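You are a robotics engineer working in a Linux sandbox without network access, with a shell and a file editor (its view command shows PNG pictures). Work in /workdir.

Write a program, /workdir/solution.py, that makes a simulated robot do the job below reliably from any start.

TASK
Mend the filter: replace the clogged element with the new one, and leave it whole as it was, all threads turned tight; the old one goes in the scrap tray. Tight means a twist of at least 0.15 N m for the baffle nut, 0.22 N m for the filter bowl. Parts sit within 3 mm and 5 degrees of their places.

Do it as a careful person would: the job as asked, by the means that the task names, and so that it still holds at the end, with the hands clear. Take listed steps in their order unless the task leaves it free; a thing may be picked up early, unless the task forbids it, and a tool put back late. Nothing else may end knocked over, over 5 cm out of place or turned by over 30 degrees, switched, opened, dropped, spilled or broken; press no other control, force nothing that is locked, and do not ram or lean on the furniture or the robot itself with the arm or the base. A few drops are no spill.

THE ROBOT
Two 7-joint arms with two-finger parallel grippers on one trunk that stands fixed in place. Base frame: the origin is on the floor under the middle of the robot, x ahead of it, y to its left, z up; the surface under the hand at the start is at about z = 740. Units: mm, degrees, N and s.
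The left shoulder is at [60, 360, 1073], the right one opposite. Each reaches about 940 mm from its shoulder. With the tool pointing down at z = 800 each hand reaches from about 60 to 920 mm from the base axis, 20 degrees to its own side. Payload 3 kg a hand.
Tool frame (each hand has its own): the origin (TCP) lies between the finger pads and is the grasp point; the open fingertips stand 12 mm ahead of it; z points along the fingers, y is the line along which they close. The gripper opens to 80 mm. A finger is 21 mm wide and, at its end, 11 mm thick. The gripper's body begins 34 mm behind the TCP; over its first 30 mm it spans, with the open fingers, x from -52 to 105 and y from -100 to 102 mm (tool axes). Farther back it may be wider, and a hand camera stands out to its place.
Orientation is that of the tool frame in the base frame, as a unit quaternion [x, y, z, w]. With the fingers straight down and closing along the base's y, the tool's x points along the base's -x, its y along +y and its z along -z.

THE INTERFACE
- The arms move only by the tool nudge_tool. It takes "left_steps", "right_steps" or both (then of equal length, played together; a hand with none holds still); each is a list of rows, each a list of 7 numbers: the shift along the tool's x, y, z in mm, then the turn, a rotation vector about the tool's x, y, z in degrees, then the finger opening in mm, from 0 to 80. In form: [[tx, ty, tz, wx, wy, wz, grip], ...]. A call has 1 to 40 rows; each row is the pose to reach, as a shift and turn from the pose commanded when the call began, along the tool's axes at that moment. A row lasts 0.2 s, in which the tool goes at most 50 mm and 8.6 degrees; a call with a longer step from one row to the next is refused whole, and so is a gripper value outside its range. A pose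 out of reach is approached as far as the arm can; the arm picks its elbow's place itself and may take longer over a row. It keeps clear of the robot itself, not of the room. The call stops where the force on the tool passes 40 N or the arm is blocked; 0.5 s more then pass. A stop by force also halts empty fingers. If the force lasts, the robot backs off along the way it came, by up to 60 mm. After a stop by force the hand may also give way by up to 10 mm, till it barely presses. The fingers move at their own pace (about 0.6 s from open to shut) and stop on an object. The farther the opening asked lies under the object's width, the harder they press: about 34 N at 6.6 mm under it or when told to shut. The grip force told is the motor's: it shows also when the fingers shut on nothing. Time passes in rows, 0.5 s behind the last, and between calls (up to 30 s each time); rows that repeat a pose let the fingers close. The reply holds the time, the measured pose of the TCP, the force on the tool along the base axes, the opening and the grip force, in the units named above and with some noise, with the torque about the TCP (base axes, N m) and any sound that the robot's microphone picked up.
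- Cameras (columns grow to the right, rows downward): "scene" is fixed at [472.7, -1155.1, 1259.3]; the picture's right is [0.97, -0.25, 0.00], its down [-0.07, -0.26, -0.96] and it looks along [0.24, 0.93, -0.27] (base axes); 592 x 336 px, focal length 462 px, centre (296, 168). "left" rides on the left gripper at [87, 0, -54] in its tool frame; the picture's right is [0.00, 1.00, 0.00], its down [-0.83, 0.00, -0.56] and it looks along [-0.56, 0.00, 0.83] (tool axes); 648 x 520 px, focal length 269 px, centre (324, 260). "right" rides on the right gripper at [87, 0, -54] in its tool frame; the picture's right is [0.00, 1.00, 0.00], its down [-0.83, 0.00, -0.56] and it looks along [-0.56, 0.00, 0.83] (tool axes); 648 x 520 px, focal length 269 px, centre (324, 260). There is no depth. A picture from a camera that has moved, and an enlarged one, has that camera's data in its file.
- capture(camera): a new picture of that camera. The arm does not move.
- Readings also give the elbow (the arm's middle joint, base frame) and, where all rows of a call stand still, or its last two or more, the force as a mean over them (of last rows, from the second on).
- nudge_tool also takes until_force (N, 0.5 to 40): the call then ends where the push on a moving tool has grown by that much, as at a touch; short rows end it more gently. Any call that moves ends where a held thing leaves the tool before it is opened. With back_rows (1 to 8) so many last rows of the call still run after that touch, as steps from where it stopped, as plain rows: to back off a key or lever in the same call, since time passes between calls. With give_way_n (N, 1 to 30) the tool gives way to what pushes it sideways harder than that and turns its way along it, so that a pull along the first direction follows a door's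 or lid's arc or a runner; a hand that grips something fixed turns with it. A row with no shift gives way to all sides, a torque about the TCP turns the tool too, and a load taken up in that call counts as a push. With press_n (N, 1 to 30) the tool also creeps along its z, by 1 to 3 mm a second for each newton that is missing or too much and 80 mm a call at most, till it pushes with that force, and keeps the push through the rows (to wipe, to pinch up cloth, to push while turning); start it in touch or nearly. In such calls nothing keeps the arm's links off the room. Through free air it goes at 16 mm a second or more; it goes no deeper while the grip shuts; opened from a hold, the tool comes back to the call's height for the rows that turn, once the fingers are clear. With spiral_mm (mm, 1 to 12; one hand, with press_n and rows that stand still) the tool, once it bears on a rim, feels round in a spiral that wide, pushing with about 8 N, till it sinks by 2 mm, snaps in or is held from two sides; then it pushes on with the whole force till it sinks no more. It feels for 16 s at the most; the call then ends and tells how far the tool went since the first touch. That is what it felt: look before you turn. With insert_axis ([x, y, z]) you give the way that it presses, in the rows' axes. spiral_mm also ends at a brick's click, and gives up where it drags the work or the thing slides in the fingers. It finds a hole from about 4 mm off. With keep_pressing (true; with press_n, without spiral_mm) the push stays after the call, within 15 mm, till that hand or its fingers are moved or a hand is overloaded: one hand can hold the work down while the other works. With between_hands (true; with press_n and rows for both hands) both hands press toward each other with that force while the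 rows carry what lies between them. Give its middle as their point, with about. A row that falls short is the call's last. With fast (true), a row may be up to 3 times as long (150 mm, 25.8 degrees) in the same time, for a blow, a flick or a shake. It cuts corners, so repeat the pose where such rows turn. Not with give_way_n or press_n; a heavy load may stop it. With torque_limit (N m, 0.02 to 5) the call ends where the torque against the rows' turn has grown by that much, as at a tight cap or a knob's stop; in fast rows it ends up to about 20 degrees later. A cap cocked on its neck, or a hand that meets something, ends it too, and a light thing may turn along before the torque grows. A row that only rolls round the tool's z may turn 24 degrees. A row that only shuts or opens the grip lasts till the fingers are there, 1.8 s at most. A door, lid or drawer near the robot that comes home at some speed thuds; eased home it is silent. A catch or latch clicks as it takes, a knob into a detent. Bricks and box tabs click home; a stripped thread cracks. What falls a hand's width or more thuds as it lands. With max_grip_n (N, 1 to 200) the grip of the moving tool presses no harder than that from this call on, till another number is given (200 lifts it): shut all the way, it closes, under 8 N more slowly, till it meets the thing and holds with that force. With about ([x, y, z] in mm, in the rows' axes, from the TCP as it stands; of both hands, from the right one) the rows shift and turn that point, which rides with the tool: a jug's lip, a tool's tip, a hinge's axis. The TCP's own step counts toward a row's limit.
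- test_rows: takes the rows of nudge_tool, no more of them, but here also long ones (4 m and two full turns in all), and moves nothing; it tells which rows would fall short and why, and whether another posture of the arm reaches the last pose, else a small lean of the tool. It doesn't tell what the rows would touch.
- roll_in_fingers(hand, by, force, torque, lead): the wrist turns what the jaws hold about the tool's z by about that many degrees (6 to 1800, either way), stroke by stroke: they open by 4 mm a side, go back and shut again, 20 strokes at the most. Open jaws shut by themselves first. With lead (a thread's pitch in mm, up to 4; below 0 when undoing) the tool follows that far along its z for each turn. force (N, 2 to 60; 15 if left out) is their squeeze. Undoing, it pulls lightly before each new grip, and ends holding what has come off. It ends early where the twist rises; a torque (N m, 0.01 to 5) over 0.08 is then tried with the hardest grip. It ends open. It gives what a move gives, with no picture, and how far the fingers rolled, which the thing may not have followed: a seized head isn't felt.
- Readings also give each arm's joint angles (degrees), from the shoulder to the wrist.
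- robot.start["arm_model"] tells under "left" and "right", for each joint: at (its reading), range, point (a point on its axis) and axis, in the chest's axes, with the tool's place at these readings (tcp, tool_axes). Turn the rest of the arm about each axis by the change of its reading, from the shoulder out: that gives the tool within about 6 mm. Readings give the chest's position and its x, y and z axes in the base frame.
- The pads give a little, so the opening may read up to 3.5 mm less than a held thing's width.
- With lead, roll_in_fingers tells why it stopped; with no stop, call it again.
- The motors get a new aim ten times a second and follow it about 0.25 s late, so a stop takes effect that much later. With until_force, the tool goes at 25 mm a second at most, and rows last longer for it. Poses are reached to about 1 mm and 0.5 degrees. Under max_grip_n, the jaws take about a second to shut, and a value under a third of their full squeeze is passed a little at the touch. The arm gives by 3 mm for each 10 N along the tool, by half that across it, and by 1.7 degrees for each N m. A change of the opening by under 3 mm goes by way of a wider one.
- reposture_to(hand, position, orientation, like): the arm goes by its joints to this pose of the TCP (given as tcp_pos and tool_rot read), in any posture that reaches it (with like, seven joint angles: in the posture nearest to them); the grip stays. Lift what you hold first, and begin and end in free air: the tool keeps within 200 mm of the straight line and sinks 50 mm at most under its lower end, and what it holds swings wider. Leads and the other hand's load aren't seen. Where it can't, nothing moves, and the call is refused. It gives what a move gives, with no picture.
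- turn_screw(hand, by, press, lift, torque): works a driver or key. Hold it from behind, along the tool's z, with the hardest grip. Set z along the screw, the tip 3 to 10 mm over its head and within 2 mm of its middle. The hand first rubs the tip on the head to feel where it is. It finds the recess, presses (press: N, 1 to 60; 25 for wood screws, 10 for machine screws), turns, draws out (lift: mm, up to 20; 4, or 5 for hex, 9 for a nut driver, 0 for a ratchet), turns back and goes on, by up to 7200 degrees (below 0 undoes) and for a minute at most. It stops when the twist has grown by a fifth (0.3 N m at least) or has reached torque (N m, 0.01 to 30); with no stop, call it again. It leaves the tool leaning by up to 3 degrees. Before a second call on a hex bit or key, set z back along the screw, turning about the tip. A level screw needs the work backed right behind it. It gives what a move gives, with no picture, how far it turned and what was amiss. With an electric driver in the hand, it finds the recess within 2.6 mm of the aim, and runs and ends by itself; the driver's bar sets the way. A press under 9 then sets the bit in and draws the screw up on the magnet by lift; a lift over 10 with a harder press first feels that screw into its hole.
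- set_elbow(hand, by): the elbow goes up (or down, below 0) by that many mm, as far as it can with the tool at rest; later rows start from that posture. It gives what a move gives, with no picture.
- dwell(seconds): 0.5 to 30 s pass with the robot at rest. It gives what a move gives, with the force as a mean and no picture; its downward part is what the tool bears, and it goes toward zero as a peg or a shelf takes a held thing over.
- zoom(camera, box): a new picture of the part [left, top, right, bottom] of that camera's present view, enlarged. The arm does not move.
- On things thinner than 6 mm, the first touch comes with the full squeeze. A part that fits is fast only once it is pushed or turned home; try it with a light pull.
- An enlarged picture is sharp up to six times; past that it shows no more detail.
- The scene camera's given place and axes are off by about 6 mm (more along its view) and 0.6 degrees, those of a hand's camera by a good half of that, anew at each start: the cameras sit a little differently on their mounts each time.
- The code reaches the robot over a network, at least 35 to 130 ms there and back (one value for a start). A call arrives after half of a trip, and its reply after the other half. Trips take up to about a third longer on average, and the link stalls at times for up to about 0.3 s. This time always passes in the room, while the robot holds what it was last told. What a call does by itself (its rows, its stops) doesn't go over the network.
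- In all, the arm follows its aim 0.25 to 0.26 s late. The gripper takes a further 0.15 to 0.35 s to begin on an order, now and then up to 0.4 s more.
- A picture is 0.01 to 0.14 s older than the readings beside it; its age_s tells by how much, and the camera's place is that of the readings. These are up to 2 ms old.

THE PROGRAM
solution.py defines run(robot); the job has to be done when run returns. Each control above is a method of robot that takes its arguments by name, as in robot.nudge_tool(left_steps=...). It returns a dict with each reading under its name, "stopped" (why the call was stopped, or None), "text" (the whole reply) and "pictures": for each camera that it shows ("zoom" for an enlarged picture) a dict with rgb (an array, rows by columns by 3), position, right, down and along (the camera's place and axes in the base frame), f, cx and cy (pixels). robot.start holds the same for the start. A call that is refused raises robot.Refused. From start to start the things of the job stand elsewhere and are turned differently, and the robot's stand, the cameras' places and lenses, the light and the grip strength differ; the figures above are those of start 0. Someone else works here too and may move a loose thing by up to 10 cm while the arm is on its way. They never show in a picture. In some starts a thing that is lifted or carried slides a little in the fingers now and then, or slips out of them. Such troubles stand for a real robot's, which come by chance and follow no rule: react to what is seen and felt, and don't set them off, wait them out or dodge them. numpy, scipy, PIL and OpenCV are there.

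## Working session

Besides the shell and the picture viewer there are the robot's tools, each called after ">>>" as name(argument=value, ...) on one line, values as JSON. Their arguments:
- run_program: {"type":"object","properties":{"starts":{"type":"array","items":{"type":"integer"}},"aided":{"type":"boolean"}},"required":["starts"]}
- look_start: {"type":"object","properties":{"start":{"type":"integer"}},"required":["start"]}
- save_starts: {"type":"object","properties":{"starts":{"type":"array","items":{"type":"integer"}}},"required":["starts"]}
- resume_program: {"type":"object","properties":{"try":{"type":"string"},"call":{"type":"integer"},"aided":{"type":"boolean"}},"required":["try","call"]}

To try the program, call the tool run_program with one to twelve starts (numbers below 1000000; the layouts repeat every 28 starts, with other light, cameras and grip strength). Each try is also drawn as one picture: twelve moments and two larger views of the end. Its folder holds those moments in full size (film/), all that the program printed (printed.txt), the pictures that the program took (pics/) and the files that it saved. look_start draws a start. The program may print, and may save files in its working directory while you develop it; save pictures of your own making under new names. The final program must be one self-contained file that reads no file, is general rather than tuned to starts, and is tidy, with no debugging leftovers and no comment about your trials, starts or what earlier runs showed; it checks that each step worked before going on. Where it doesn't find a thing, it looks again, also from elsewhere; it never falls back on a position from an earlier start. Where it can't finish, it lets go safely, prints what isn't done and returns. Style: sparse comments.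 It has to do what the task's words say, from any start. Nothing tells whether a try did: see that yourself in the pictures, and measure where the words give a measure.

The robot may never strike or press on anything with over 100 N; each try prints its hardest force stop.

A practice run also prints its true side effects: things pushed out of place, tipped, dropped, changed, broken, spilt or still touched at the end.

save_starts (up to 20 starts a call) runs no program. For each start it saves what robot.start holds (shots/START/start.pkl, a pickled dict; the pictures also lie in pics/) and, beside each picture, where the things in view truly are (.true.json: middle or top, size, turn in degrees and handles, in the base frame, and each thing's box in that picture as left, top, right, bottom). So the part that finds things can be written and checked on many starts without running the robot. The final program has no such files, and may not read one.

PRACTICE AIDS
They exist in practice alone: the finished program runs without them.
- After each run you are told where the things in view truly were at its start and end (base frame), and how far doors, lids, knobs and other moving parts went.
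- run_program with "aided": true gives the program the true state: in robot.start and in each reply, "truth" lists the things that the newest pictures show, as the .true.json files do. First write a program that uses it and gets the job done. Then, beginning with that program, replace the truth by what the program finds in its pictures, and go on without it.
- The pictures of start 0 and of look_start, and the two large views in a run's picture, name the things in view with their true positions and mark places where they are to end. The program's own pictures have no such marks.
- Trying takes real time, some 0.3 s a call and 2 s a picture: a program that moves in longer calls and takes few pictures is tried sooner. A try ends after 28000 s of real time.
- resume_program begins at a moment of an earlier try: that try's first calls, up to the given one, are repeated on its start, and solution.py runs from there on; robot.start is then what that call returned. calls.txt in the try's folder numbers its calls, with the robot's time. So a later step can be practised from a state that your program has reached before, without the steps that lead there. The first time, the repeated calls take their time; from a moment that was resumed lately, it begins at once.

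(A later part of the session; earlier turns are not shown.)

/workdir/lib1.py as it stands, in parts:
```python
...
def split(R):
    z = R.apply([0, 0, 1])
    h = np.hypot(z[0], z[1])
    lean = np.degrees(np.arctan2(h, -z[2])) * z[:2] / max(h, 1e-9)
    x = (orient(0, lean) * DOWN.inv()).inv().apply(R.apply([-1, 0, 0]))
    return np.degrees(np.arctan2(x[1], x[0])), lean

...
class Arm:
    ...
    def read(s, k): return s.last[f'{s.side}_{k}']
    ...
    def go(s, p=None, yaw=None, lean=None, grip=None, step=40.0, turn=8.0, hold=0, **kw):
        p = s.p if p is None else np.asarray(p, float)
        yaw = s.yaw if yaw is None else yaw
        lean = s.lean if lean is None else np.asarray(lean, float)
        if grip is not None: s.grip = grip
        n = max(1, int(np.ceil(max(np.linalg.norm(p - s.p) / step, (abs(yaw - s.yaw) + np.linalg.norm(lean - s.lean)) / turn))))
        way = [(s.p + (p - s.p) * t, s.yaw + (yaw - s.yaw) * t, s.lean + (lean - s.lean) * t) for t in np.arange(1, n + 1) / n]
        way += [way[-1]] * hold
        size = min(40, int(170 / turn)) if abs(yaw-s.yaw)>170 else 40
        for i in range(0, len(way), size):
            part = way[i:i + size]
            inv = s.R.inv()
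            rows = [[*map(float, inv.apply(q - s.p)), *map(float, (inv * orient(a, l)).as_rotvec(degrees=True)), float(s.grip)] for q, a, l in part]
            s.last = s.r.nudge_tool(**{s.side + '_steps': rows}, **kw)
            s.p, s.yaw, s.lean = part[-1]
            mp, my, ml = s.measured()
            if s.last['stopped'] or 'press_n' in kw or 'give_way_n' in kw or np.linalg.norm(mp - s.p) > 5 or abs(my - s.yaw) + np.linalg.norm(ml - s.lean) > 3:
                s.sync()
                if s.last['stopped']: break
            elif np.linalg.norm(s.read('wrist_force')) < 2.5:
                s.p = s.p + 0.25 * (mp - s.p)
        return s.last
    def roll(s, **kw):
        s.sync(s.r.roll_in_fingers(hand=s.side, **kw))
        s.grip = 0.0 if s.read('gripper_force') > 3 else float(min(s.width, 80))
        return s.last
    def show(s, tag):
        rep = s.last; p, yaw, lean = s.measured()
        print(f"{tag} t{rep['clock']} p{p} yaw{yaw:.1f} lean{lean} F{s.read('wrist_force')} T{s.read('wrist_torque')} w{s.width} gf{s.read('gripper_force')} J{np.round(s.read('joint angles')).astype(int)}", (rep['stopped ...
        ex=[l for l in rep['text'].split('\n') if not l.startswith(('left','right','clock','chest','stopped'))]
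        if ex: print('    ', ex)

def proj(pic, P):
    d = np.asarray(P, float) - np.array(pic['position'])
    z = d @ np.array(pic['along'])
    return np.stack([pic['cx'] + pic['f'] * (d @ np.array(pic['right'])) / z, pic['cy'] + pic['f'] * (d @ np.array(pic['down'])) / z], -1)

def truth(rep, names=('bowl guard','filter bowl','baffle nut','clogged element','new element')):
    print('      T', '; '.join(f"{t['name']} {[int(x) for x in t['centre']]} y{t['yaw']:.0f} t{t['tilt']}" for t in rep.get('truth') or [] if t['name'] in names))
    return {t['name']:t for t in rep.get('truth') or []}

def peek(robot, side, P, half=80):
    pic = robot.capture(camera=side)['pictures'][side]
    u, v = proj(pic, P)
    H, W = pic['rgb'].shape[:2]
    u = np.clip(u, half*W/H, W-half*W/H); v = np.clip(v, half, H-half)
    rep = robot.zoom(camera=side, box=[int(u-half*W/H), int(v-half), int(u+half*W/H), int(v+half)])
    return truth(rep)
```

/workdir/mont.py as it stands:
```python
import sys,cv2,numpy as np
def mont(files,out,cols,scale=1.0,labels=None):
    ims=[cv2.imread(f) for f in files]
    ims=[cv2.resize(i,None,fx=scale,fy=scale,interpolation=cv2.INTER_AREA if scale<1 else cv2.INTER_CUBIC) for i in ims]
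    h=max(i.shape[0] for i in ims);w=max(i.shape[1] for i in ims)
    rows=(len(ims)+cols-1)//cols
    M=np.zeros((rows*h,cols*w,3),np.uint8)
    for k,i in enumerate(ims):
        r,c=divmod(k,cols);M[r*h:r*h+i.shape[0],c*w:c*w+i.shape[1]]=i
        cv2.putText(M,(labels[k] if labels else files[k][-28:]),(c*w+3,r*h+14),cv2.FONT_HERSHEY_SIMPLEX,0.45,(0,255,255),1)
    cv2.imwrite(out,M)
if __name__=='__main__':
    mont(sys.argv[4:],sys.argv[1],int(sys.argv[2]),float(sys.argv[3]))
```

View /tmp/a.png

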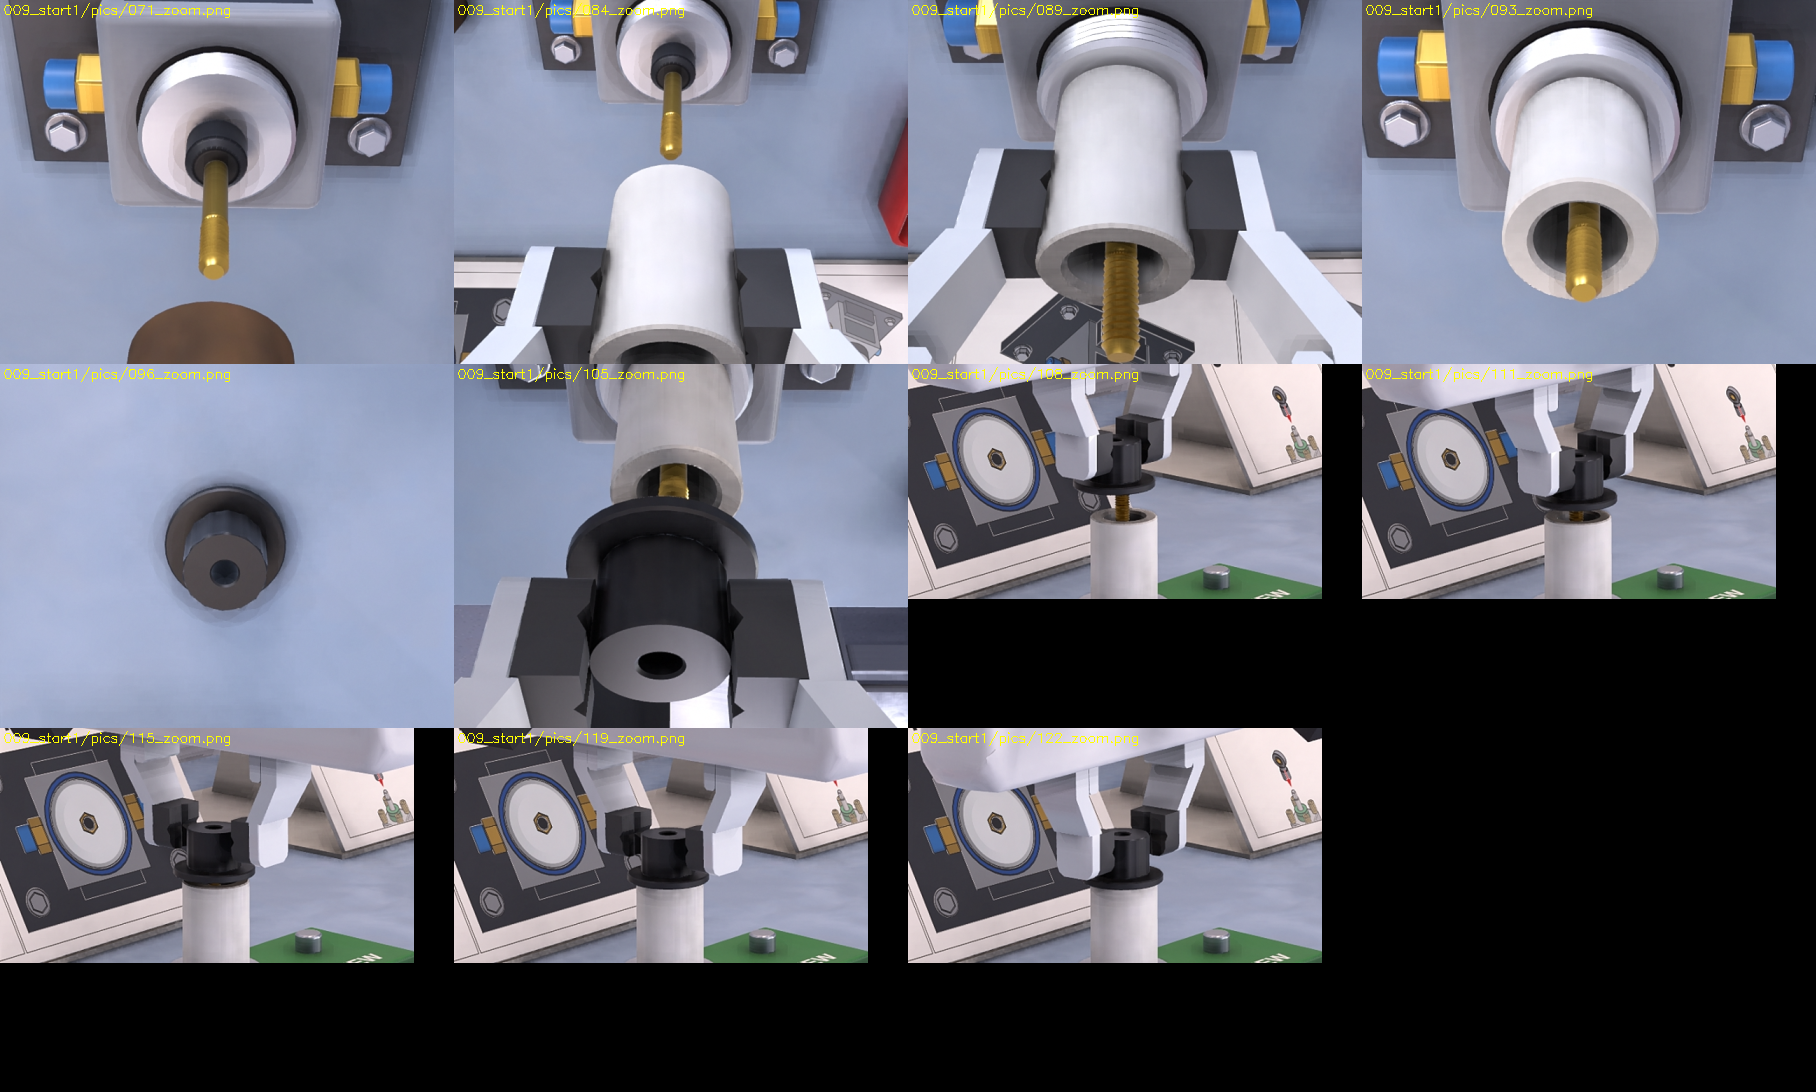

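```bash
cd /workdir; cat > e7.py <<'E'
def run(robot):
    R = Arm(robot, 'right'); L = Arm(robot, 'left')
    F=np.array([730,-90.])
    G=[627,-329]; B=[630,-216]
    R.go(yaw=60,lean=(0,0))
    R.go(grip=0,max_grip_n=200,hold=3); R.show('grip'); R.go(hold=5,give_way_n=1); R.show('gw')
    truth(robot.zoom(camera='scene',box=[290,190,330,250]))
    for i in range(12):
        R.go(yaw=R.yaw-3,hold=2); R.show('tw'); 
        if i%3==2: truth(robot.zoom(camera='scene',box=[290,190,330,250]))
        if 'crack' in R.last['text'] or abs(R.read('wrist_torque')[2])>0.75: break
    R.go(grip=45,hold=2); R.go([*F,950],lean=(0,0)); R.go([*B,950],yaw=0,grip=80)
    R.go([*B,812],step=20,hold=1); R.go(grip=0,max_grip_n=20,hold=3); R.show('bowl')
    R.go([*B,950]); R.go([*F,950],yaw=200)
    R.go([F[0]+2,F[1]-2,885],step=10); 
    R.go(R.p-[0,0,20],step=2,until_force=3); R.show('touch')
    peek(robot,'scene',[*F,830],40)
    R.go(hold=3,press_n=8,spiral_mm=4); R.show('spiral')
    peek(robot,'scene',[*F,830],40)
    for i in range(5):
        R.roll(by=1800, force=15, lead=2.0, torque=0.3); R.show('roll')
        peek(robot,'scene',[*F,830],40)
        if R.last['stopped']: break
    R.go(yaw=60,lean=(0,0))
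    R.go(grip=0,max_grip_n=200,hold=3); R.show('grip'); R.go(hold=5,give_way_n=1); R.show('gw')
    for i in range(12):
        R.go(yaw=R.yaw-3,hold=2); R.show('tw'); 
        if i%3==2: truth(robot.zoom(camera='scene',box=[290,190,330,250]))
        if 'crack' in R.last['text'] or abs(R.read('wrist_torque')[2])>1.2: break
    R.go(grip=80,hold=2); R.go([*F,950],lean=(0,0)); R.go([*G,950],yaw=0,grip=80)
    R.go([*G,811],step=20,hold=1); R.go(grip=0,max_grip_n=25,hold=3); R.show('guard')
    R.go([*G,990]); R.go([*F,990])
    R.go([F[0]+1,F[1]-1,960],step=10); 
    R.go([F[0]+1,F[1]-1,860],step=5,until_force=4); R.show('touch')
    peek(robot,'scene',[*F,830],40)
    for i in range(6):
        R.go(R.p-[0,0,1.5],hold=2); R.show('push'); truth(robot.zoom(camera='scene',box=[290,190,330,250]))
        if R.read('wrist_force')[2]>20: break
    R.go(grip=80,hold=2); R.go([*F,950],lean=(0,0)); peek(robot,'scene',[*F,830],40)
E
cat lib1.py e7.py > solution.py
```

```text
(no output)
```

>>> resume_program(try="009_start1", call=101, aided=true)

```text
start 1: the program ran to its end; ended at 677 s after 84 calls; force stops 1, the hardest at 40 N; side effects: none; picture: runs/010_start1/film.png
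truly, at the start (base frame, mm): new element middle [701.0, -2.0, 758.0], turned -149.0 degrees; baffle nut middle [730.0, -90.0, 852.0], turned -90.0 degrees; filter bowl middle [730.0, -90.0, 847.0], turned -90.0 degrees; bowl guard middle [730.0, -90.0, 834.0], turned -90.0 degrees; clogged element middle [730.0, -90.0, 824.0], turned -90.0 degrees; flt scrap top [830.0, 100.0, 744.0], turned -90.0 degrees; black barrel middle [802.0, -473.0, 809.0], turned 0.0 degrees; spares block middle [820.0, -270.0, 751.0], turned -90.0 degrees; scrap tray middle [830.0, 100.0, 755.0], turned -90.0 degrees; front cap middle [689.0, -485.0, 766.0], turned -90.0 degrees
truly, at the end (base frame, mm): new element middle [730.0, -90.0, 824.0], turned 112.0 degrees; baffle nut middle [730.0, -90.0, 852.0], turned -121.0 degrees; filter bowl middle [630.0, -210.0, 791.0], turned 91.0 degrees; bowl guard middle [730.0, -90.0, 834.0], turned -90.0 degrees; clogged element middle [742.0, -201.0, 758.0], turned -90.0 degrees; flt scrap top [830.0, 100.0, 744.0], turned -90.0 degrees; spares block middle [820.0, -270.0, 751.0], turned -90.0 degrees; scrap tray middle [830.0, 100.0, 755.0], turned -90.0 degrees; leaflet middle [1029.0, -127.0, 873.0], turned -89.0 degrees; black barrel middle [802.0, -473.0, 809.0], turned 0.0 degrees; front cap middle [689.0, -485.0, 766.0], turned -90.0 degrees
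30, -90, 834] y-90 t0; clogged element [742, -201, 758] y-90 t0
push t666.3 p[731.7 -90.3 865. ] yaw0.2 lean[0.5 0. ] F[3.6, 1.1, -0.4] T[-0.12, 0.07, 0.02] w56.2 gf22.2 J[24 44 -2 83  2 52 21] 
     ['stops so far: 1, the hardest at 40 N']
      T new element [730, -90, 824] y112 t0; baffle nut [730, -90, 852] y-121 t0; filter bowl [630, -210, 791] y91 t0; bowl guard [730, -90, 834] y-90 t0; clogged element [742, -201, 758] y-90 t0
push t667.6 p[731.7 -90.3 865. ] yaw0.2 lean[0.5 0. ] F[-1.8, -0.3, 2.1] T[-0.11, 0.03, 0.01] w56.2 gf21.9 J[24 44 -2 83  2 52 21] 
     ['stops so far: 1, the hardest at 40 N']
      T new element [730, -90, 824] y112 t0; baffle nut [730, -90, 852] y-121 t0; filter bowl [630, -210, 791] y91 t0; bowl guard [730, -90, 834] y-90 t0; clogged element [742, -201, 758] y-90 t0
push t669.0 p[731.8 -90.3 865. ] yaw0.2 lean[0.5 0. ] F[-2.4, 0.2, 4.4] T[-0.11, 0.03, 0.01] w56.2 gf22.2 J[24 44 -2 83  2 52 21] 
     ['stops so far: 1, the hardest at 40 N']
      T new element [730, -90, 824] y112 t0; baffle nut [730, -90, 852] y-121 t0; filter bowl [630, -210, 791] y91 t0; bowl guard [730, -90, 834] y-90 t0; clogged element [742, -201, 758] y-90 t0
push t670.4 p[731.8 -90.3 865. ] yaw0.2 lean[0.5 0. ] F[-3.1, 0.1, 8.5] T[-0.16, 0.06, 0.0] w56.2 gf21.6 J[24 44 -2 83  2 52 21] 
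     ['stops so far: 1, the hardest at 40 N']
      T new element [730, -90, 824] y112 t0; baffle nut [730, -90, 852] y-121 t0; filter bowl [630, -210, 791] y91 t0; bowl guard [730, -90, 834] y-90 t0; clogged element [742, -201, 758] y-90 t0
push t671.8 p[731.8 -90.3 865. ] yaw0.2 lean[0.5 0. ] F[-4.5, -1.2, 9.4] T[-0.13, 0.07, 0.0] w56.2 gf22.0 J[24 44 -2 83  2 52 21] 
     ['stops so far: 1, the hardest at 40 N']
      T new element [730, -90, 824] y112 t0; baffle nut [730, -90, 852] y-121 t0; filter bowl [630, -210, 791] y91 t0; bowl guard [730, -90, 834] y-90 t0; clogged element [742, -201, 758] y-90 t0
push t673.1 p[731.8 -90.3 865. ] yaw0.2 lean[0.7 0.1] F[-4.2, -3.2, 13.0] T[-0.13, 0.02, 0.01] w56.2 gf21.7 J[24 44 -2 83  2 52 21] 
     ['stops so far: 1, the hardest at 40 N']
      T new element [730, -90, 824] y112 t0; baffle nut [730, -90, 852] y-121 t0; filter bowl [630, -210, 791] y91 t0; bowl guard [730, -90, 834] y-90 t0; clogged element [742, -201, 758] y-90 t0
      T new element [730, -90, 824] y112 t0; baffle nut [730, -90, 852] y-121 t0; filter bowl [630, -210, 791] y91 t0; bowl guard [730, -90, 834] y-90 t0; clogged element [742, -201, 758] y-90 t0
```

```bash
cd /workdir; cut -c1-250 runs/010_start1/printed.txt | sed 's/ J\[[^]]*\]//; s/; clogged.*//; s/new element[^;]*; //'
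```

```text
grip t566.5 p[728.9 -90.2 858.3] yaw59.7 lean[0.2 0.4] F[-0.7, 0.7, 0.1] T[-0.03, 0.05, -0.11] w20.3 gf37.1 
gw t568.3 p[728.9 -90.2 858.3] yaw59.5 lean[0.1 0.5] F[-0.1, -1.7, 1.7] T[0.01, -0.17, -0.13] w20.3 gf37.2 
      T baffle nut [730, -90, 852] y-103 t0; filter bowl [630, -216, 791] y91 t0; bowl guard [627, -329, 778] y-90 t0
tw t569.7 p[728.9 -90.2 858.3] yaw56.9 lean[0.2 0.4] F[6.0, 0.5, -0.3] T[-0.11, 0.11, -0.01] w19.8 gf37.0 
tw t570.9 p[728.8 -90.3 858.3] yaw53.8 lean[0.3 0.5] F[3.0, 0.3, 0.5] T[0.06, -0.06, 0.22] w19.8 gf37.0 
tw t572.2 p[728.8 -90.2 858.3] yaw51.0 lean[0.4 0.3] F[2.9, -2.2, 0.4] T[-0.08, 0.07, 0.1] w19.8 gf36.9 
      T baffle nut [730, -90, 852] y-107 t0; filter bowl [630, -216, 791] y91 t0; bowl guard [627, -329, 778] y-90 t0
tw t573.5 p[728.8 -90.1 858.3] yaw47.9 lean[0.2 0.5] F[4.2, -1.7, -0.3] T[0.04, -0.12, 0.18] w19.8 gf37.2 
tw t574.8 p[728.8 -90.1 858.3] yaw44.9 lean[0.4 0.4] F[5.1, -1.3, -0.1] T[0.09, 0.1, 0.32] w19.8 gf36.7 
tw t576.0 p[728.8 -90.  858.3] yaw42.2 lean[0.2 0.4] F[2.4, -2.6, 0.8] T[0.13, 0.03, 0.36] w19.8 gf36.9 
      T baffle nut [730, -90, 852] y-114 t0; filter bowl [630, -216, 791] y91 t0; bowl guard [627, -329, 778] y-90 t0
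tw t577.4 p[728.8 -90.  858.3] yaw39.4 lean[0.3 0.5] F[3.1, -1.9, 0.3] T[0.09, 0.15, 0.3] w19.8 gf37.7 
tw t578.6 p[728.8 -90.  858.3] yaw36.3 lean[0.  0.3] F[1.0, -2.5, 1.1] T[0.26, -0.06, 0.33] w19.7 gf37.1 
tw t579.9 p[728.8 -89.9 858.3] yaw33.5 lean[0.1 0.1] F[0.4, -0.3, 0.3] T[-0.07, -0.09, 0.47] w19.7 gf37.5 
      T baffle nut [730, -90, 852] y-121 t0; filter bowl [630, -216, 791] y91 t0; bowl guard [627, -329, 778] y-90 t0
tw t581.2 p[728.7 -90.  858.3] yaw30.1 lean[-0.1  0.3] F[1.0, -1.6, 1.0] T[0.0, 0.07, 0.29] w20.2 gf37.4 
tw t582.5 p[728.5 -90.  858.3] yaw27.1 lean[0.2 0.2] F[3.0, -3.7, 0.3] T[0.14, -0.01, 0.27] w20.3 gf38.0 
tw t583.9 p[728.4 -90.  858.3] yaw24.0 lean[0.1 0.2] F[3.3, -3.0, 0.5] T[0.07, -0.04, 0.36] w20.9 gf36.9 
      T baffle nut [730, -90, 852] y-121 t0; filter bowl [630, -216, 791] y91 t0; bowl guard [627, -329, 778] y-90 t0
bowl t595.7 p[ 630.5 -219.   814.2] yaw0.1 lean[-0.1  0.1] F[-0.1, 1.4, 0.5] T[-0.01, 0.02, -0.02] w47.4 gf18.3 
touch t608.3 p[730.8 -92.5 871.9] yaw200.1 lean[-0.3 -0.2] F[1.0, 0.7, -0.3] T[-0.01, 0.0, 0.0] w0.0 gf3.9 stopped in row 8 (right hand): the force on the tool changed by as much as was asked
      T baffle nut [730, -90, 852] y-121 t0; filter bowl [630, -210, 791] y91 t0; bowl guard [627, -329, 778] y-90 t0
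spiral t618.8 p[728.1 -92.  873.3] yaw200.0 lean[-0.1 -0. ] F[-0.5, 0.4, -0.1] T[-0.01, -0.03, -0.01] w0.0 gf0.1 stopped in row 4 (right hand): the force on the tool passed its limit at 40 N (the readings are fro
     ['the right tool went since the first touch: [-3.1, 1.1, 0.0]', 'stops so far: 1, the hardest at 40 N']
      T baffle nut [730, -90, 852] y-121 t0; filter bowl [630, -210, 791] y91 t0; bowl guard [627, -329, 778] y-90 t0
roll t621.2 p[728.1 -91.8 873.3] yaw200.0 lean[-0.1 -0. ] F[0.3, 0.0, 0.1] T[0.01, 0.01, 0.0] w0.0 gf0.1 the jaws are shut, and hold nothing
     ['stops so far: 1, the hardest at 40 N', 'fingers rolled: 0.0', 'strokes: 0']
      T baffle nut [730, -90, 852] y-121 t0; filter bowl [630, -210, 791] y91 t0; bowl guard [627, -329, 778] y-90 t0
grip t627.4 p[728.  -91.7 873.4] yaw59.8 lean[-0.3 -0. ] F[0.2, 0.2, -0.5] T[-0.02, -0.02, 0.0] w0.0 gf0.0 
     ['stops so far: 1, the hardest at 40 N']
gw t629.2 p[728.  -91.7 873.4] yaw59.8 lean[-0.3 -0. ] F[1.1, -0.3, -0.1] T[0.02, 0.01, 0.02] w0.0 gf0.2 
     ['stops so far: 1, the hardest at 40 N']
tw t630.4 p[728.1 -91.7 873.4] yaw57.1 lean[-0.2  0.1] F[0.7, 0.1, 0.7] T[0.0, -0.02, 0.06] w0.0 gf0.2 
     ['stops so far: 1, the hardest at 40 N']
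tw t631.7 p[728.1 -91.8 873.4] yaw54.2 lean[-0.3 -0. ] F[0.6, 0.4, -0.3] T[-0.02, -0.06, -0.01] w0.0 gf0.1 
     ['stops so far: 1, the hardest at 40 N']
tw t632.9 p[728.1 -91.9 873.4] yaw51.2 lean[-0.4  0.1] F[0.5, -1.0, -0.1] T[-0.01, 0.01, 0.03] w0.0 gf0.0 
     ['stops so far: 1, the hardest at 40 N']
      T baffle nut [730, -90, 852] y-121 t0; filter bowl [630, -210, 791] y91 t0; bowl guard [627, -329, 778] y-90 t0
tw t634.3 p[728.2 -92.1 873.4] yaw48.1 lean[-0.3  0. ] F[0.0, 0.4, -0.4] T[0.02, 0.0, -0.01] w0.0 gf0.1 
     ['stops so far: 1, the hardest at 40 N']
tw t635.5 p[728.2 -92.1 873.4] yaw44.9 lean[-0.1  0.1] F[0.0, -0.1, 0.1] T[-0.01, -0.03, -0.02] w0.0 gf0.1 
     ['stops so far: 1, the hardest at 40 N']
tw t636.7 p[728.3 -92.2 873.4] yaw42.1 lean[-0.3  0. ] F[0.2, -0.4, -0.4] T[0.08, -0.01, -0.04] w0.0 gf0.0 
     ['stops so far: 1, the hardest at 40 N']
      T baffle nut [730, -90, 852] y-121 t0; filter bowl [630, -210, 791] y91 t0; bowl guard [627, -329, 778] y-90 t0
tw t638.1 p[728.3 -92.3 873.4] yaw38.6 lean[-0.3  0. ] F[-0.7, -1.1, -0.3] T[0.01, 0.0, 0.0] w0.0 gf0.0 
     ['stops so far: 1, the hardest at 40 N']
tw t639.3 p[728.3 -92.4 873.4] yaw36.0 lean[-0.2  0.2] F[0.5, -0.8, 0.3] T[0.0, 0.01, -0.01] w0.0 gf0.1 
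     ['stops so far: 1, the hardest at 40 N']
tw t640.5 p[728.4 -92.5 873.4] yaw32.8 lean[-0.2  0.2] F[0.0, -0.2, -0.5] T[-0.04, -0.01, -0.01] w0.0 gf0.0 
     ['stops so far: 1, the hardest at 40 N']
      T baffle nut [730, -90, 852] y-121 t0; filter bowl [630, -210, 791] y91 t0; bowl guard [627, -329, 778] y-90 t0
tw t641.9 p[728.5 -93.1 873.1] yaw30.0 lean[-0.2  0.2] F[-0.2, -0.4, -0.3] T[0.0, 0.01, -0.01] w0.0 gf0.1 
     ['stops so far: 1, the hardest at 40 N']
tw t643.2 p[728.5 -92.7 873.4] yaw26.9 lean[ 0.  -0.1] F[-0.2, -1.2, -0.4] T[0.0, -0.01, 0.0] w0.0 gf0.1 
     ['stops so far: 1, the hardest at 40 N']
tw t644.4 p[728.6 -93.1 873.1] yaw24.2 lean[-0.1 -0. ] F[0.2, 0.7, -0.8] T[0.03, 0.0, -0.03] w0.0 gf0.0 
     ['stops so far: 1, the hardest at 40 N']
      T baffle nut [730, -90, 852] y-121 t0; filter bowl [630, -210, 791] y91 t0; bowl guard [627, -329, 778] y-90 t0
guard t654.9 p[ 628.  -327.7  809.8] yaw0.3 lean[0.2 0.2] F[-0.3, -0.2, 0.4] T[-0.01, 0.0, 0.02] w56.2 gf21.7 
     ['stops so far: 1, the hardest at 40 N']
touch t664.8 p[731.7 -90.3 865. ] yaw0.2 lean[0.5 0. ] F[0.7, 0.6, -2.2] T[-0.08, -0.03, -0.02] w56.2 gf21.4 stopped in row 20 (right hand): the force on the tool changed by as much as was asked
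     ['heard: snap', 'stops so far: 1, the hardest at 40 N']
      T baffle nut [730, -90, 852] y-121 t0; filter bowl [630, -210, 791] y91 t0; bowl guard [730, -90, 834] y-90 t0
push t666.3 p[731.7 -90.3 865. ] yaw0.2 lean[0.5 0. ] F[3.6, 1.1, -0.4] T[-0.12, 0.07, 0.02] w56.2 gf22.2 
     ['stops so far: 1, the hardest at 40 N']
      T baffle nut [730, -90, 852] y-121 t0; filter bowl [630, -210, 791] y91 t0; bowl guard [730, -90, 834] y-90 t0
push t667.6 p[731.7 -90.3 865. ] yaw0.2 lean[0.5 0. ] F[-1.8, -0.3, 2.1] T[-0.11, 0.03, 0.01] w56.2 gf21.9 
     ['stops so far: 1, the hardest at 40 N']
      T baffle nut [730, -90, 852] y-121 t0; filter bowl [630, -210, 791] y91 t0; bowl guard [730, -90, 834] y-90 t0
push t669.0 p[731.8 -90.3 865. ] yaw0.2 lean[0.5 0. ] F[-2.4, 0.2, 4.4] T[-0.11, 0.03, 0.01] w56.2 gf22.2 
     ['stops so far: 1, the hardest at 40 N']
      T baffle nut [730, -90, 852] y-121 t0; filter bowl [630, -210, 791] y91 t0; bowl guard [730, -90, 834] y-90 t0
push t670.4 p[731.8 -90.3 865. ] yaw0.2 lean[0.5 0. ] F[-3.1, 0.1, 8.5] T[-0.16, 0.06, 0.0] w56.2 gf21.6 
     ['stops so far: 1, the hardest at 40 N']
      T baffle nut [730, -90, 852] y-121 t0; filter bowl [630, -210, 791] y91 t0; bowl guard [730, -90, 834] y-90 t0
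push t671.8 p[731.8 -90.3 865. ] yaw0.2 lean[0.5 0. ] F[-4.5, -1.2, 9.4] T[-0.13, 0.07, 0.0] w56.2 gf22.0 
     ['stops so far: 1, the hardest at 40 N']
      T baffle nut [730, -90, 852] y-121 t0; filter bowl [630, -210, 791] y91 t0; bowl guard [730, -90, 834] y-90 t0
push t673.1 p[731.8 -90.3 865. ] yaw0.2 lean[0.7 0.1] F[-4.2, -3.2, 13.0] T[-0.13, 0.02, 0.01] w56.2 gf21.7 
     ['stops so far: 1, the hardest at 40 N']
      T baffle nut [730, -90, 852] y-121 t0; filter bowl [630, -210, 791] y91 t0; bowl guard [730, -90, 834] y-90 t0
      T baffle nut [730, -90, 852] y-121 t0; filter bowl [630, -210, 791] y91 t0; bowl guard [730, -90, 834] y-90 t0
```

```bash
cd /workdir; sed -n '120,136p' runs/010_start1/calls.txt | tr '\n' ';'; ls runs/010_start1/film
```

```text
120 583.9 s nudge_tool;121 584.0 s zoom;122 586.1 s nudge_tool;123 587.3 s nudge_tool;124 589.7 s nudge_tool;125 592.6 s nudge_tool;126 595.7 s nudge_tool;127 597.7 s nudge_tool;128 602.5 s nudge_tool;129 603.9 s nudge_tool;130 606.0 s nudge_tool;131 608.3 s nudge_tool;132 608.4 s capture;133 608.5 s zoom;134 618.8 s nudge_tool;135 618.9 s capture;136 619.1 s zoom;00_327s.png
01_345s.png
02_383s.png
03_403s.png
04_473s.png
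05_565s.png
06_596s.png
07_619s.png
08_621s.png
09_655s.png
10_677s.png
11_677s.png
```

View /workdir/runs/010_start1/film.png

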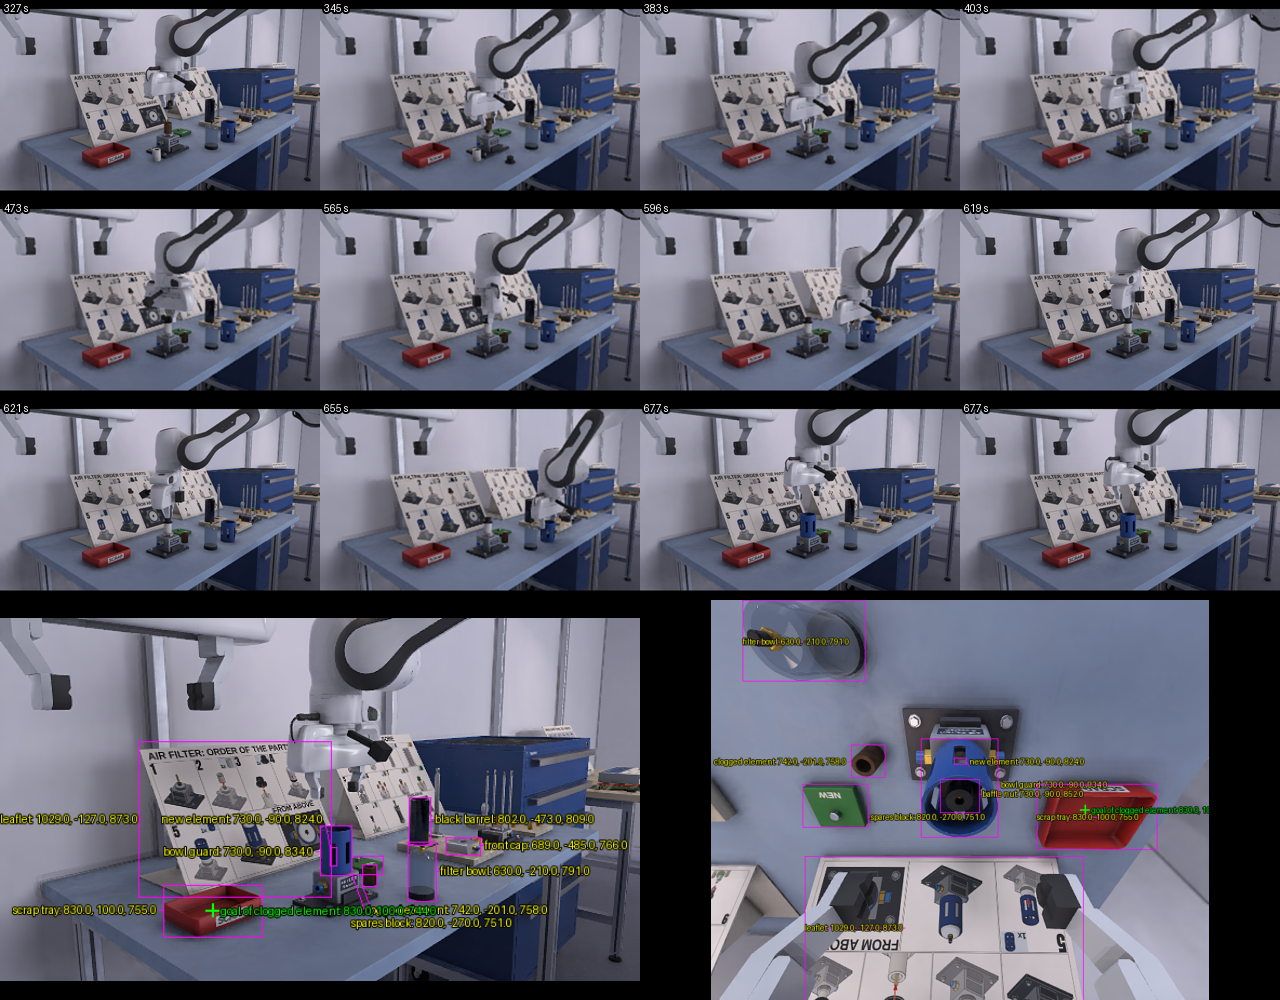

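```bash
cd /workdir; python3 - <<'E'
s=open('lib1.py').read()
s=s.replace("""                s.p = s.p + 0.25 * (mp - s.p)
""","""                s.p = s.p + 0.35 * (mp - s.p)
                s.yaw += 0.5 * (my - s.yaw); s.lean = s.lean + 0.5 * (ml - s.lean)
""")
s=s.replace("                if s.last['stopped']: break\n","                if s.last['stopped']:\n                    if 'until_force' not in kw: s.show('STOP')\n                    break\n")
s=s.replace("'chest','stopped'))","'chest','stopped','stops so'))")
s=s.replace(" J{np.round(s.read('joint angles')).astype(int)}","")
s+='''
def tq(R,n=6):
    t=[R.r.dwell(seconds=0.5)[R.side+'_wrist_torque'][2] for i in range(n)]
    return f'tz {np.mean(t):.3f} sd {np.std(t):.3f}'
def tr(robot,*names):
    rep=robot.zoom(camera='scene',box=[290,190,330,250]); return truth(rep,names)
'''
open('lib1.py','w').write(s)
E
cat > e8.py <<'E'
def run(robot):
    R = Arm(robot, 'right'); L = Arm(robot, 'left')
    F=np.array([730,-90.])
    G=[627,-329]; B=[630,-216]
    R.show('start'); peek(robot,'right',R.p,130)
    R.go([*B,950]); R.show('up'); T=peek(robot,'right',R.p-[0,0,40],150)
    if R.width<30:
        B=T['filter bowl']['centre'][:2]
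        R.go([*B,950],grip=80); R.go([*B,811],step=20,hold=1); R.go(grip=0,max_grip_n=20,hold=3); R.show('bowl')
        R.go([*B,950]); R.show('up')
        if R.width<30: return
    R.go([*F,950],yaw=200)
    R.go([F[0]+2,F[1]-2,885],step=10); 
    R.go(R.p-[0,0,20],step=2,until_force=3); R.show('touch')
    tr(robot,'filter bowl')
    R.go(hold=3,press_n=8,spiral_mm=4); R.show('spiral')
    tr(robot,'filter bowl')
    for i in range(5):
        R.roll(by=1800, force=15, lead=2.0, torque=0.3); R.show('roll')
        tr(robot,'filter bowl')
        if R.last['stopped']: break
    R.go(yaw=60,lean=(0,0))
    R.go(grip=0,max_grip_n=200,hold=3); R.show('grip'); R.go(hold=5,give_way_n=1); R.show('gw')
    for i in range(10):
        R.go(yaw=R.yaw-3,hold=2); R.show('tw'); print(tq(R)); tr(robot,'filter bowl')
        if 'crack' in R.last['text'] or abs(R.read('wrist_torque')[2])>1.2: break
E
cat lib1.py e8.py > solution.py
```

```text
(no output)
```

>>> resume_program(try="010_start1", call=126, aided=true)

```text
start 1: the program ran to its end; ended at 775 s after 97 calls; force stops 0; side effects: flt bowl is still touched; picture: runs/011_start1/film.png
truly, at the start (base frame, mm): new element middle [701.0, -2.0, 758.0], turned -149.0 degrees; baffle nut middle [730.0, -90.0, 852.0], turned -90.0 degrees; filter bowl middle [730.0, -90.0, 847.0], turned -90.0 degrees; bowl guard middle [730.0, -90.0, 834.0], turned -90.0 degrees; clogged element middle [730.0, -90.0, 824.0], turned -90.0 degrees; flt scrap top [830.0, 100.0, 744.0], turned -90.0 degrees; black barrel middle [802.0, -473.0, 809.0], turned 0.0 degrees; spares block middle [820.0, -270.0, 751.0], turned -90.0 degrees; scrap tray middle [830.0, 100.0, 755.0], turned -90.0 degrees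; front cap middle [689.0, -485.0, 766.0], turned -90.0 degrees
truly, at the end (base frame, mm): new element middle [730.0, -90.0, 824.0], turned 112.0 degrees; baffle nut middle [730.0, -90.0, 852.0], turned -121.0 degrees; filter bowl middle [730.0, -90.0, 847.0], turned -70.0 degrees; bowl guard middle [627.0, -329.0, 778.0], turned -90.0 degrees; clogged element middle [742.0, -201.0, 758.0], turned -90.0 degrees; flt scrap top [830.0, 100.0, 744.0], turned -90.0 degrees; spares block middle [820.0, -270.0, 751.0], turned -90.0 degrees; scrap tray middle [830.0, 100.0, 755.0], turned -90.0 degrees; leaflet middle [1029.0, -127.0, 873.0], turned -89.0 degrees; black barrel middle [802.0, -473.0, 809.0], turned 0.0 degrees; front cap middle [689.0, -485.0, 766.0], turned -90.0 degrees; barrel board middle [740.0, -510.0, 752.0], turned -90.0 degrees
 t610.9 p[730.3 -89.9 876.2] yaw200.4 lean[-0.4 -0.3] F[-2.1, -1.2, 1.1] T[0.01, 0.0, -0.05] w46.9 gf18.9 stopped in row 4 (right hand): it sank and bears again, or is held from two sides; the commanded pose is now the measured one
     ['the right tool went since the first touch: [0.2, 0.1, -0.2]']
      T filter bowl [730, -90, 853] y-71 t0
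roll t689.0 p[729.5 -89.9 870.8] yaw65.9 lean[-0.5 -0.7] F[-0.3, -0.4, 0.0] T[-0.04, -0.01, 0.02] w70.8 gf0.0 the twist at the wrist rose to the torque asked for
     ['fingers rolled: 1065.0', 'strokes: 8']
      T filter bowl [730, -90, 848] y-68 t0
grip t691.8 p[729.6 -89.7 870.7] yaw60.2 lean[-0.2  0. ] F[0.6, -0.2, 0.1] T[0.02, 0.0, 0.27] w46.3 gf36.3 
gw t693.6 p[729.6 -89.7 870.7] yaw60.2 lean[-0.2  0. ] F[0.9, -0.2, 0.0] T[0.03, 0.0, 0.3] w46.3 gf36.4 
tw t694.8 p[729.5 -89.8 870.7] yaw57.9 lean[-0.3  0.1] F[3.5, 1.3, -1.0] T[0.02, 0.04, 0.65] w46.3 gf36.5 
tz 0.617 sd 0.063
      T filter bowl [730, -90, 848] y-70 t0
tw t703.0 p[729.5 -89.8 870.7] yaw55.2 lean[-0.2  0.2] F[0.8, 0.2, 0.6] T[0.0, -0.01, 0.8] w46.7 gf36.9 
tz 0.760 sd 0.042
      T filter bowl [730, -90, 847] y-70 t0
tw t711.1 p[729.2 -90.2 870.7] yaw52.2 lean[0.  0.3] F[1.5, 1.2, -0.5] T[0.0, -0.06, 0.56] w46.7 gf36.9 
tz 0.640 sd 0.060
      T filter bowl [730, -90, 847] y-70 t0
tw t719.3 p[729.2 -90.2 870.7] yaw49.0 lean[0.  0.3] F[-0.7, -0.6, -0.8] T[0.01, -0.01, 0.62] w46.7 gf37.2 
tz 0.547 sd 0.053
      T filter bowl [730, -90, 847] y-70 t0
tw t727.5 p[729.2 -90.1 870.7] yaw45.6 lean[-0.2 -0.1] F[-2.4, 1.2, -0.3] T[-0.03, -0.03, 0.46] w46.6 gf36.8 
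tz 0.473 sd 0.035
      T filter bowl [730, -90, 848] y-70 t0
tw t735.6 p[729.2 -90.2 870.8] yaw42.5 lean[-0.3 -0.1] F[-3.2, 0.2, -0.1] T[-0.02, -0.01, 0.39] w46.2 gf37.2 
tz 0.378 sd 0.033
      T filter bowl [730, -90, 848] y-70 t0
tw t743.8 p[729.1 -90.1 870.8] yaw39.4 lean[-0.1 -0. ] F[-1.0, 0.3, 0.3] T[0.02, -0.01, 0.24] w46.0 gf36.1 
tz 0.178 sd 0.009
      T filter bowl [730, -90, 847] y-70 t0
tw t751.9 p[729.9 -89.5 870.8] yaw36.1 lean[-0.1 -0. ] F[0.3, -0.6, 0.1] T[-0.06, 0.03, 0.15] w45.6 gf34.7 
tz 0.095 sd 0.022
      T filter bowl [730, -90, 847] y-70 t0
tw t760.1 p[730.5 -90.3 870.9] yaw34.4 lean[0. 0.] F[2.1, 0.0, 0.4] T[0.02, 0.02, 0.9] w45.5 gf34.1 
tz 0.842 sd 0.043
      T filter bowl [730, -90, 847] y-70 t0
tw t768.2 p[730.2 -90.5 870.9] yaw31.8 lean[-0.1 -0. ] F[-0.4, -1.7, 0.6] T[-0.04, 0.0, 0.96] w45.7 gf35.1 
tz 0.935 sd 0.051
      T filter bowl [730, -90, 847] y-70 t0
```

```bash
cd /workdir; head -22 runs/011_start1/printed.txt | cut -c1-250 | sed 's/; clogged.*//; s/new element[^;]*; //'; P=runs/011_start1/pics; python3 mont.py /tmp/a.png 2 0.8 $(ls $P/*zoom.png | head -40 | python3 -c "
import sys,cv2
print(*[f for f in sys.stdin.read().split() if cv2.imread(f).shape[0]==520][-2:])")
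```

```text
start t594.2 p[ 629.8 -217.5  814.2] yaw0.1 lean[ 0.1 -0.3] F[0.2, 0.5, 0.4] T[-0.02, 0.01, 0.0] w46.9 gf19.0 
      T baffle nut [730, -90, 852] y-121 t0; filter bowl [631, -218, 791] y91 t0; bowl guard [627, -329, 778] y-90 t0
up t596.0 p[ 630.8 -217.4  947.7] yaw0.0 lean[ 0.  -0.3] F[-0.1, -0.6, -0.5] T[0.01, 0.02, 0.01] w46.9 gf18.5 
      T baffle nut [730, -90, 852] y-121 t0; filter bowl [631, -216, 926] y91 t0; bowl guard [627, -329, 778] y-90 t0
touch t606.5 p[730.2 -90.1 876.4] yaw199.9 lean[-0.5  0. ] F[-1.9, 1.8, -2.1] T[0.02, 0.02, -0.04] w46.9 gf19.5 stopped in row 6 (right hand): the force on the tool changed by as much as was asked
      T filter bowl [730, -90, 853] y-71 t0
STOP t610.9 p[730.3 -89.9 876.2] yaw200.4 lean[-0.4 -0.3] F[-2.1, -1.2, 1.1] T[0.01, 0.0, -0.05] w46.9 gf18.9 stopped in row 4 (right hand): it sank and bears again, or is held from two sides; the commanded pose is now the measured one
     ['the right tool went since the first touch: [0.2, 0.1, -0.2]']
spiral t610.9 p[730.3 -89.9 876.2] yaw200.4 lean[-0.4 -0.3] F[-2.1, -1.2, 1.1] T[0.01, 0.0, -0.05] w46.9 gf18.9 stopped in row 4 (right hand): it sank and bears again, or is held from two sides; the commanded pose is now the measured one
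     ['the right tool went since the first touch: [0.2, 0.1, -0.2]']
      T filter bowl [730, -90, 853] y-71 t0
roll t689.0 p[729.5 -89.9 870.8] yaw65.9 lean[-0.5 -0.7] F[-0.3, -0.4, 0.0] T[-0.04, -0.01, 0.02] w70.8 gf0.0 the twist at the wrist rose to the torque asked for
     ['fingers rolled: 1065.0', 'strokes: 8']
      T filter bowl [730, -90, 848] y-68 t0
grip t691.8 p[729.6 -89.7 870.7] yaw60.2 lean[-0.2  0. ] F[0.6, -0.2, 0.1] T[0.02, 0.0, 0.27] w46.3 gf36.3 
gw t693.6 p[729.6 -89.7 870.7] yaw60.2 lean[-0.2  0. ] F[0.9, -0.2, 0.0] T[0.03, 0.0, 0.3] w46.3 gf36.4 
tw t694.8 p[729.5 -89.8 870.7] yaw57.9 lean[-0.3  0.1] F[3.5, 1.3, -1.0] T[0.02, 0.04, 0.65] w46.3 gf36.5 
tz 0.617 sd 0.063
      T filter bowl [730, -90, 848] y-70 t0
tw t703.0 p[729.5 -89.8 870.7] yaw55.2 lean[-0.2  0.2] F[0.8, 0.2, 0.6] T[0.0, -0.01, 0.8] w46.7 gf36.9 
tz 0.760 sd 0.042
      T filter bowl [730, -90, 847] y-70 t0
```

View /tmp/a.png

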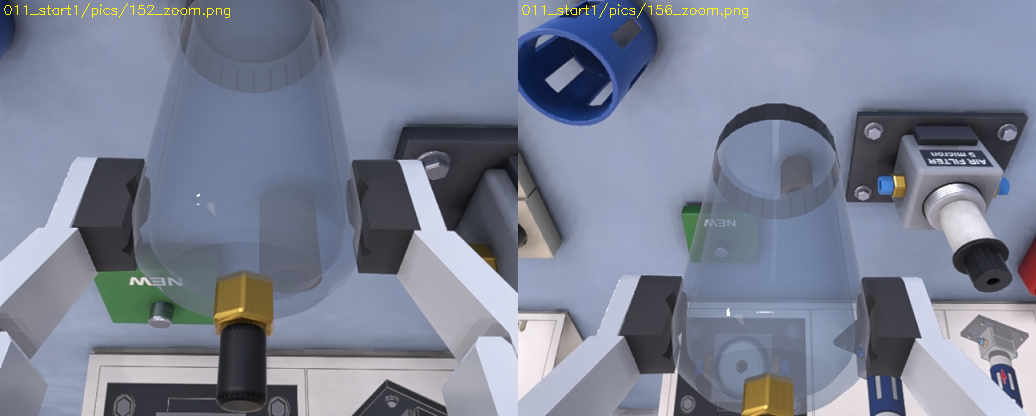

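```bash
cd /workdir; cat > e9.py <<'E'
import pickle
def run(robot):
    R = Arm(robot, 'right'); L = Arm(robot, 'left')
    T={t['name']:t for t in robot.start['truth']}
    F=np.array(T['bowl guard']['centre'][:2]); G=[*F,834]
    out=[]
    def shot(tag,side,zoom=0):
        rep=robot.capture(camera=side); pic=rep['pictures'][side]; out.append((tag,side,pic,rep['truth'],rep[side+'_tcp_pos'] if side+'_tcp_pos' in rep else None))
        if zoom:
            u,v=proj(pic,G); h=zoom*pic['f']/np.linalg.norm(np.array(G)-pic['position']); 
            u=np.clip(u,h*1.25,648-h*1.25); v=np.clip(v,h,520-h)
            rep=robot.zoom(camera=side,box=[int(u-h*1.25),int(v-h),int(u+h*1.25),int(v+h)]); out.append((tag+'z',side,rep['pictures']['zoom'],rep['truth'],None))
    for k,p in robot.start['pictures'].items(): out.append(('start',k,p,robot.start['truth'],None))
    R.go([660,F[1]-260,1050],hold=1); shot('s1','right',70)
    L.go([660,F[1]+220,1050],hold=1); shot('s2','left',70)
    L.go([690,F[1]+150,950],yaw=-80,hold=1); shot('s3','left',70)
    L.go([480,400,1080],yaw=0)
    R.go([660,F[1],1050],hold=1); shot('s4','right',0)
    for yaw in (-60,60,180):
        R.go([*F,950],yaw=yaw,hold=1); shot(f'c{yaw}','right',70)
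    pickle.dump(out,open('views.pkl','wb'))
E
cat lib1.py e9.py > solution.py
```

```text
(no output)
```

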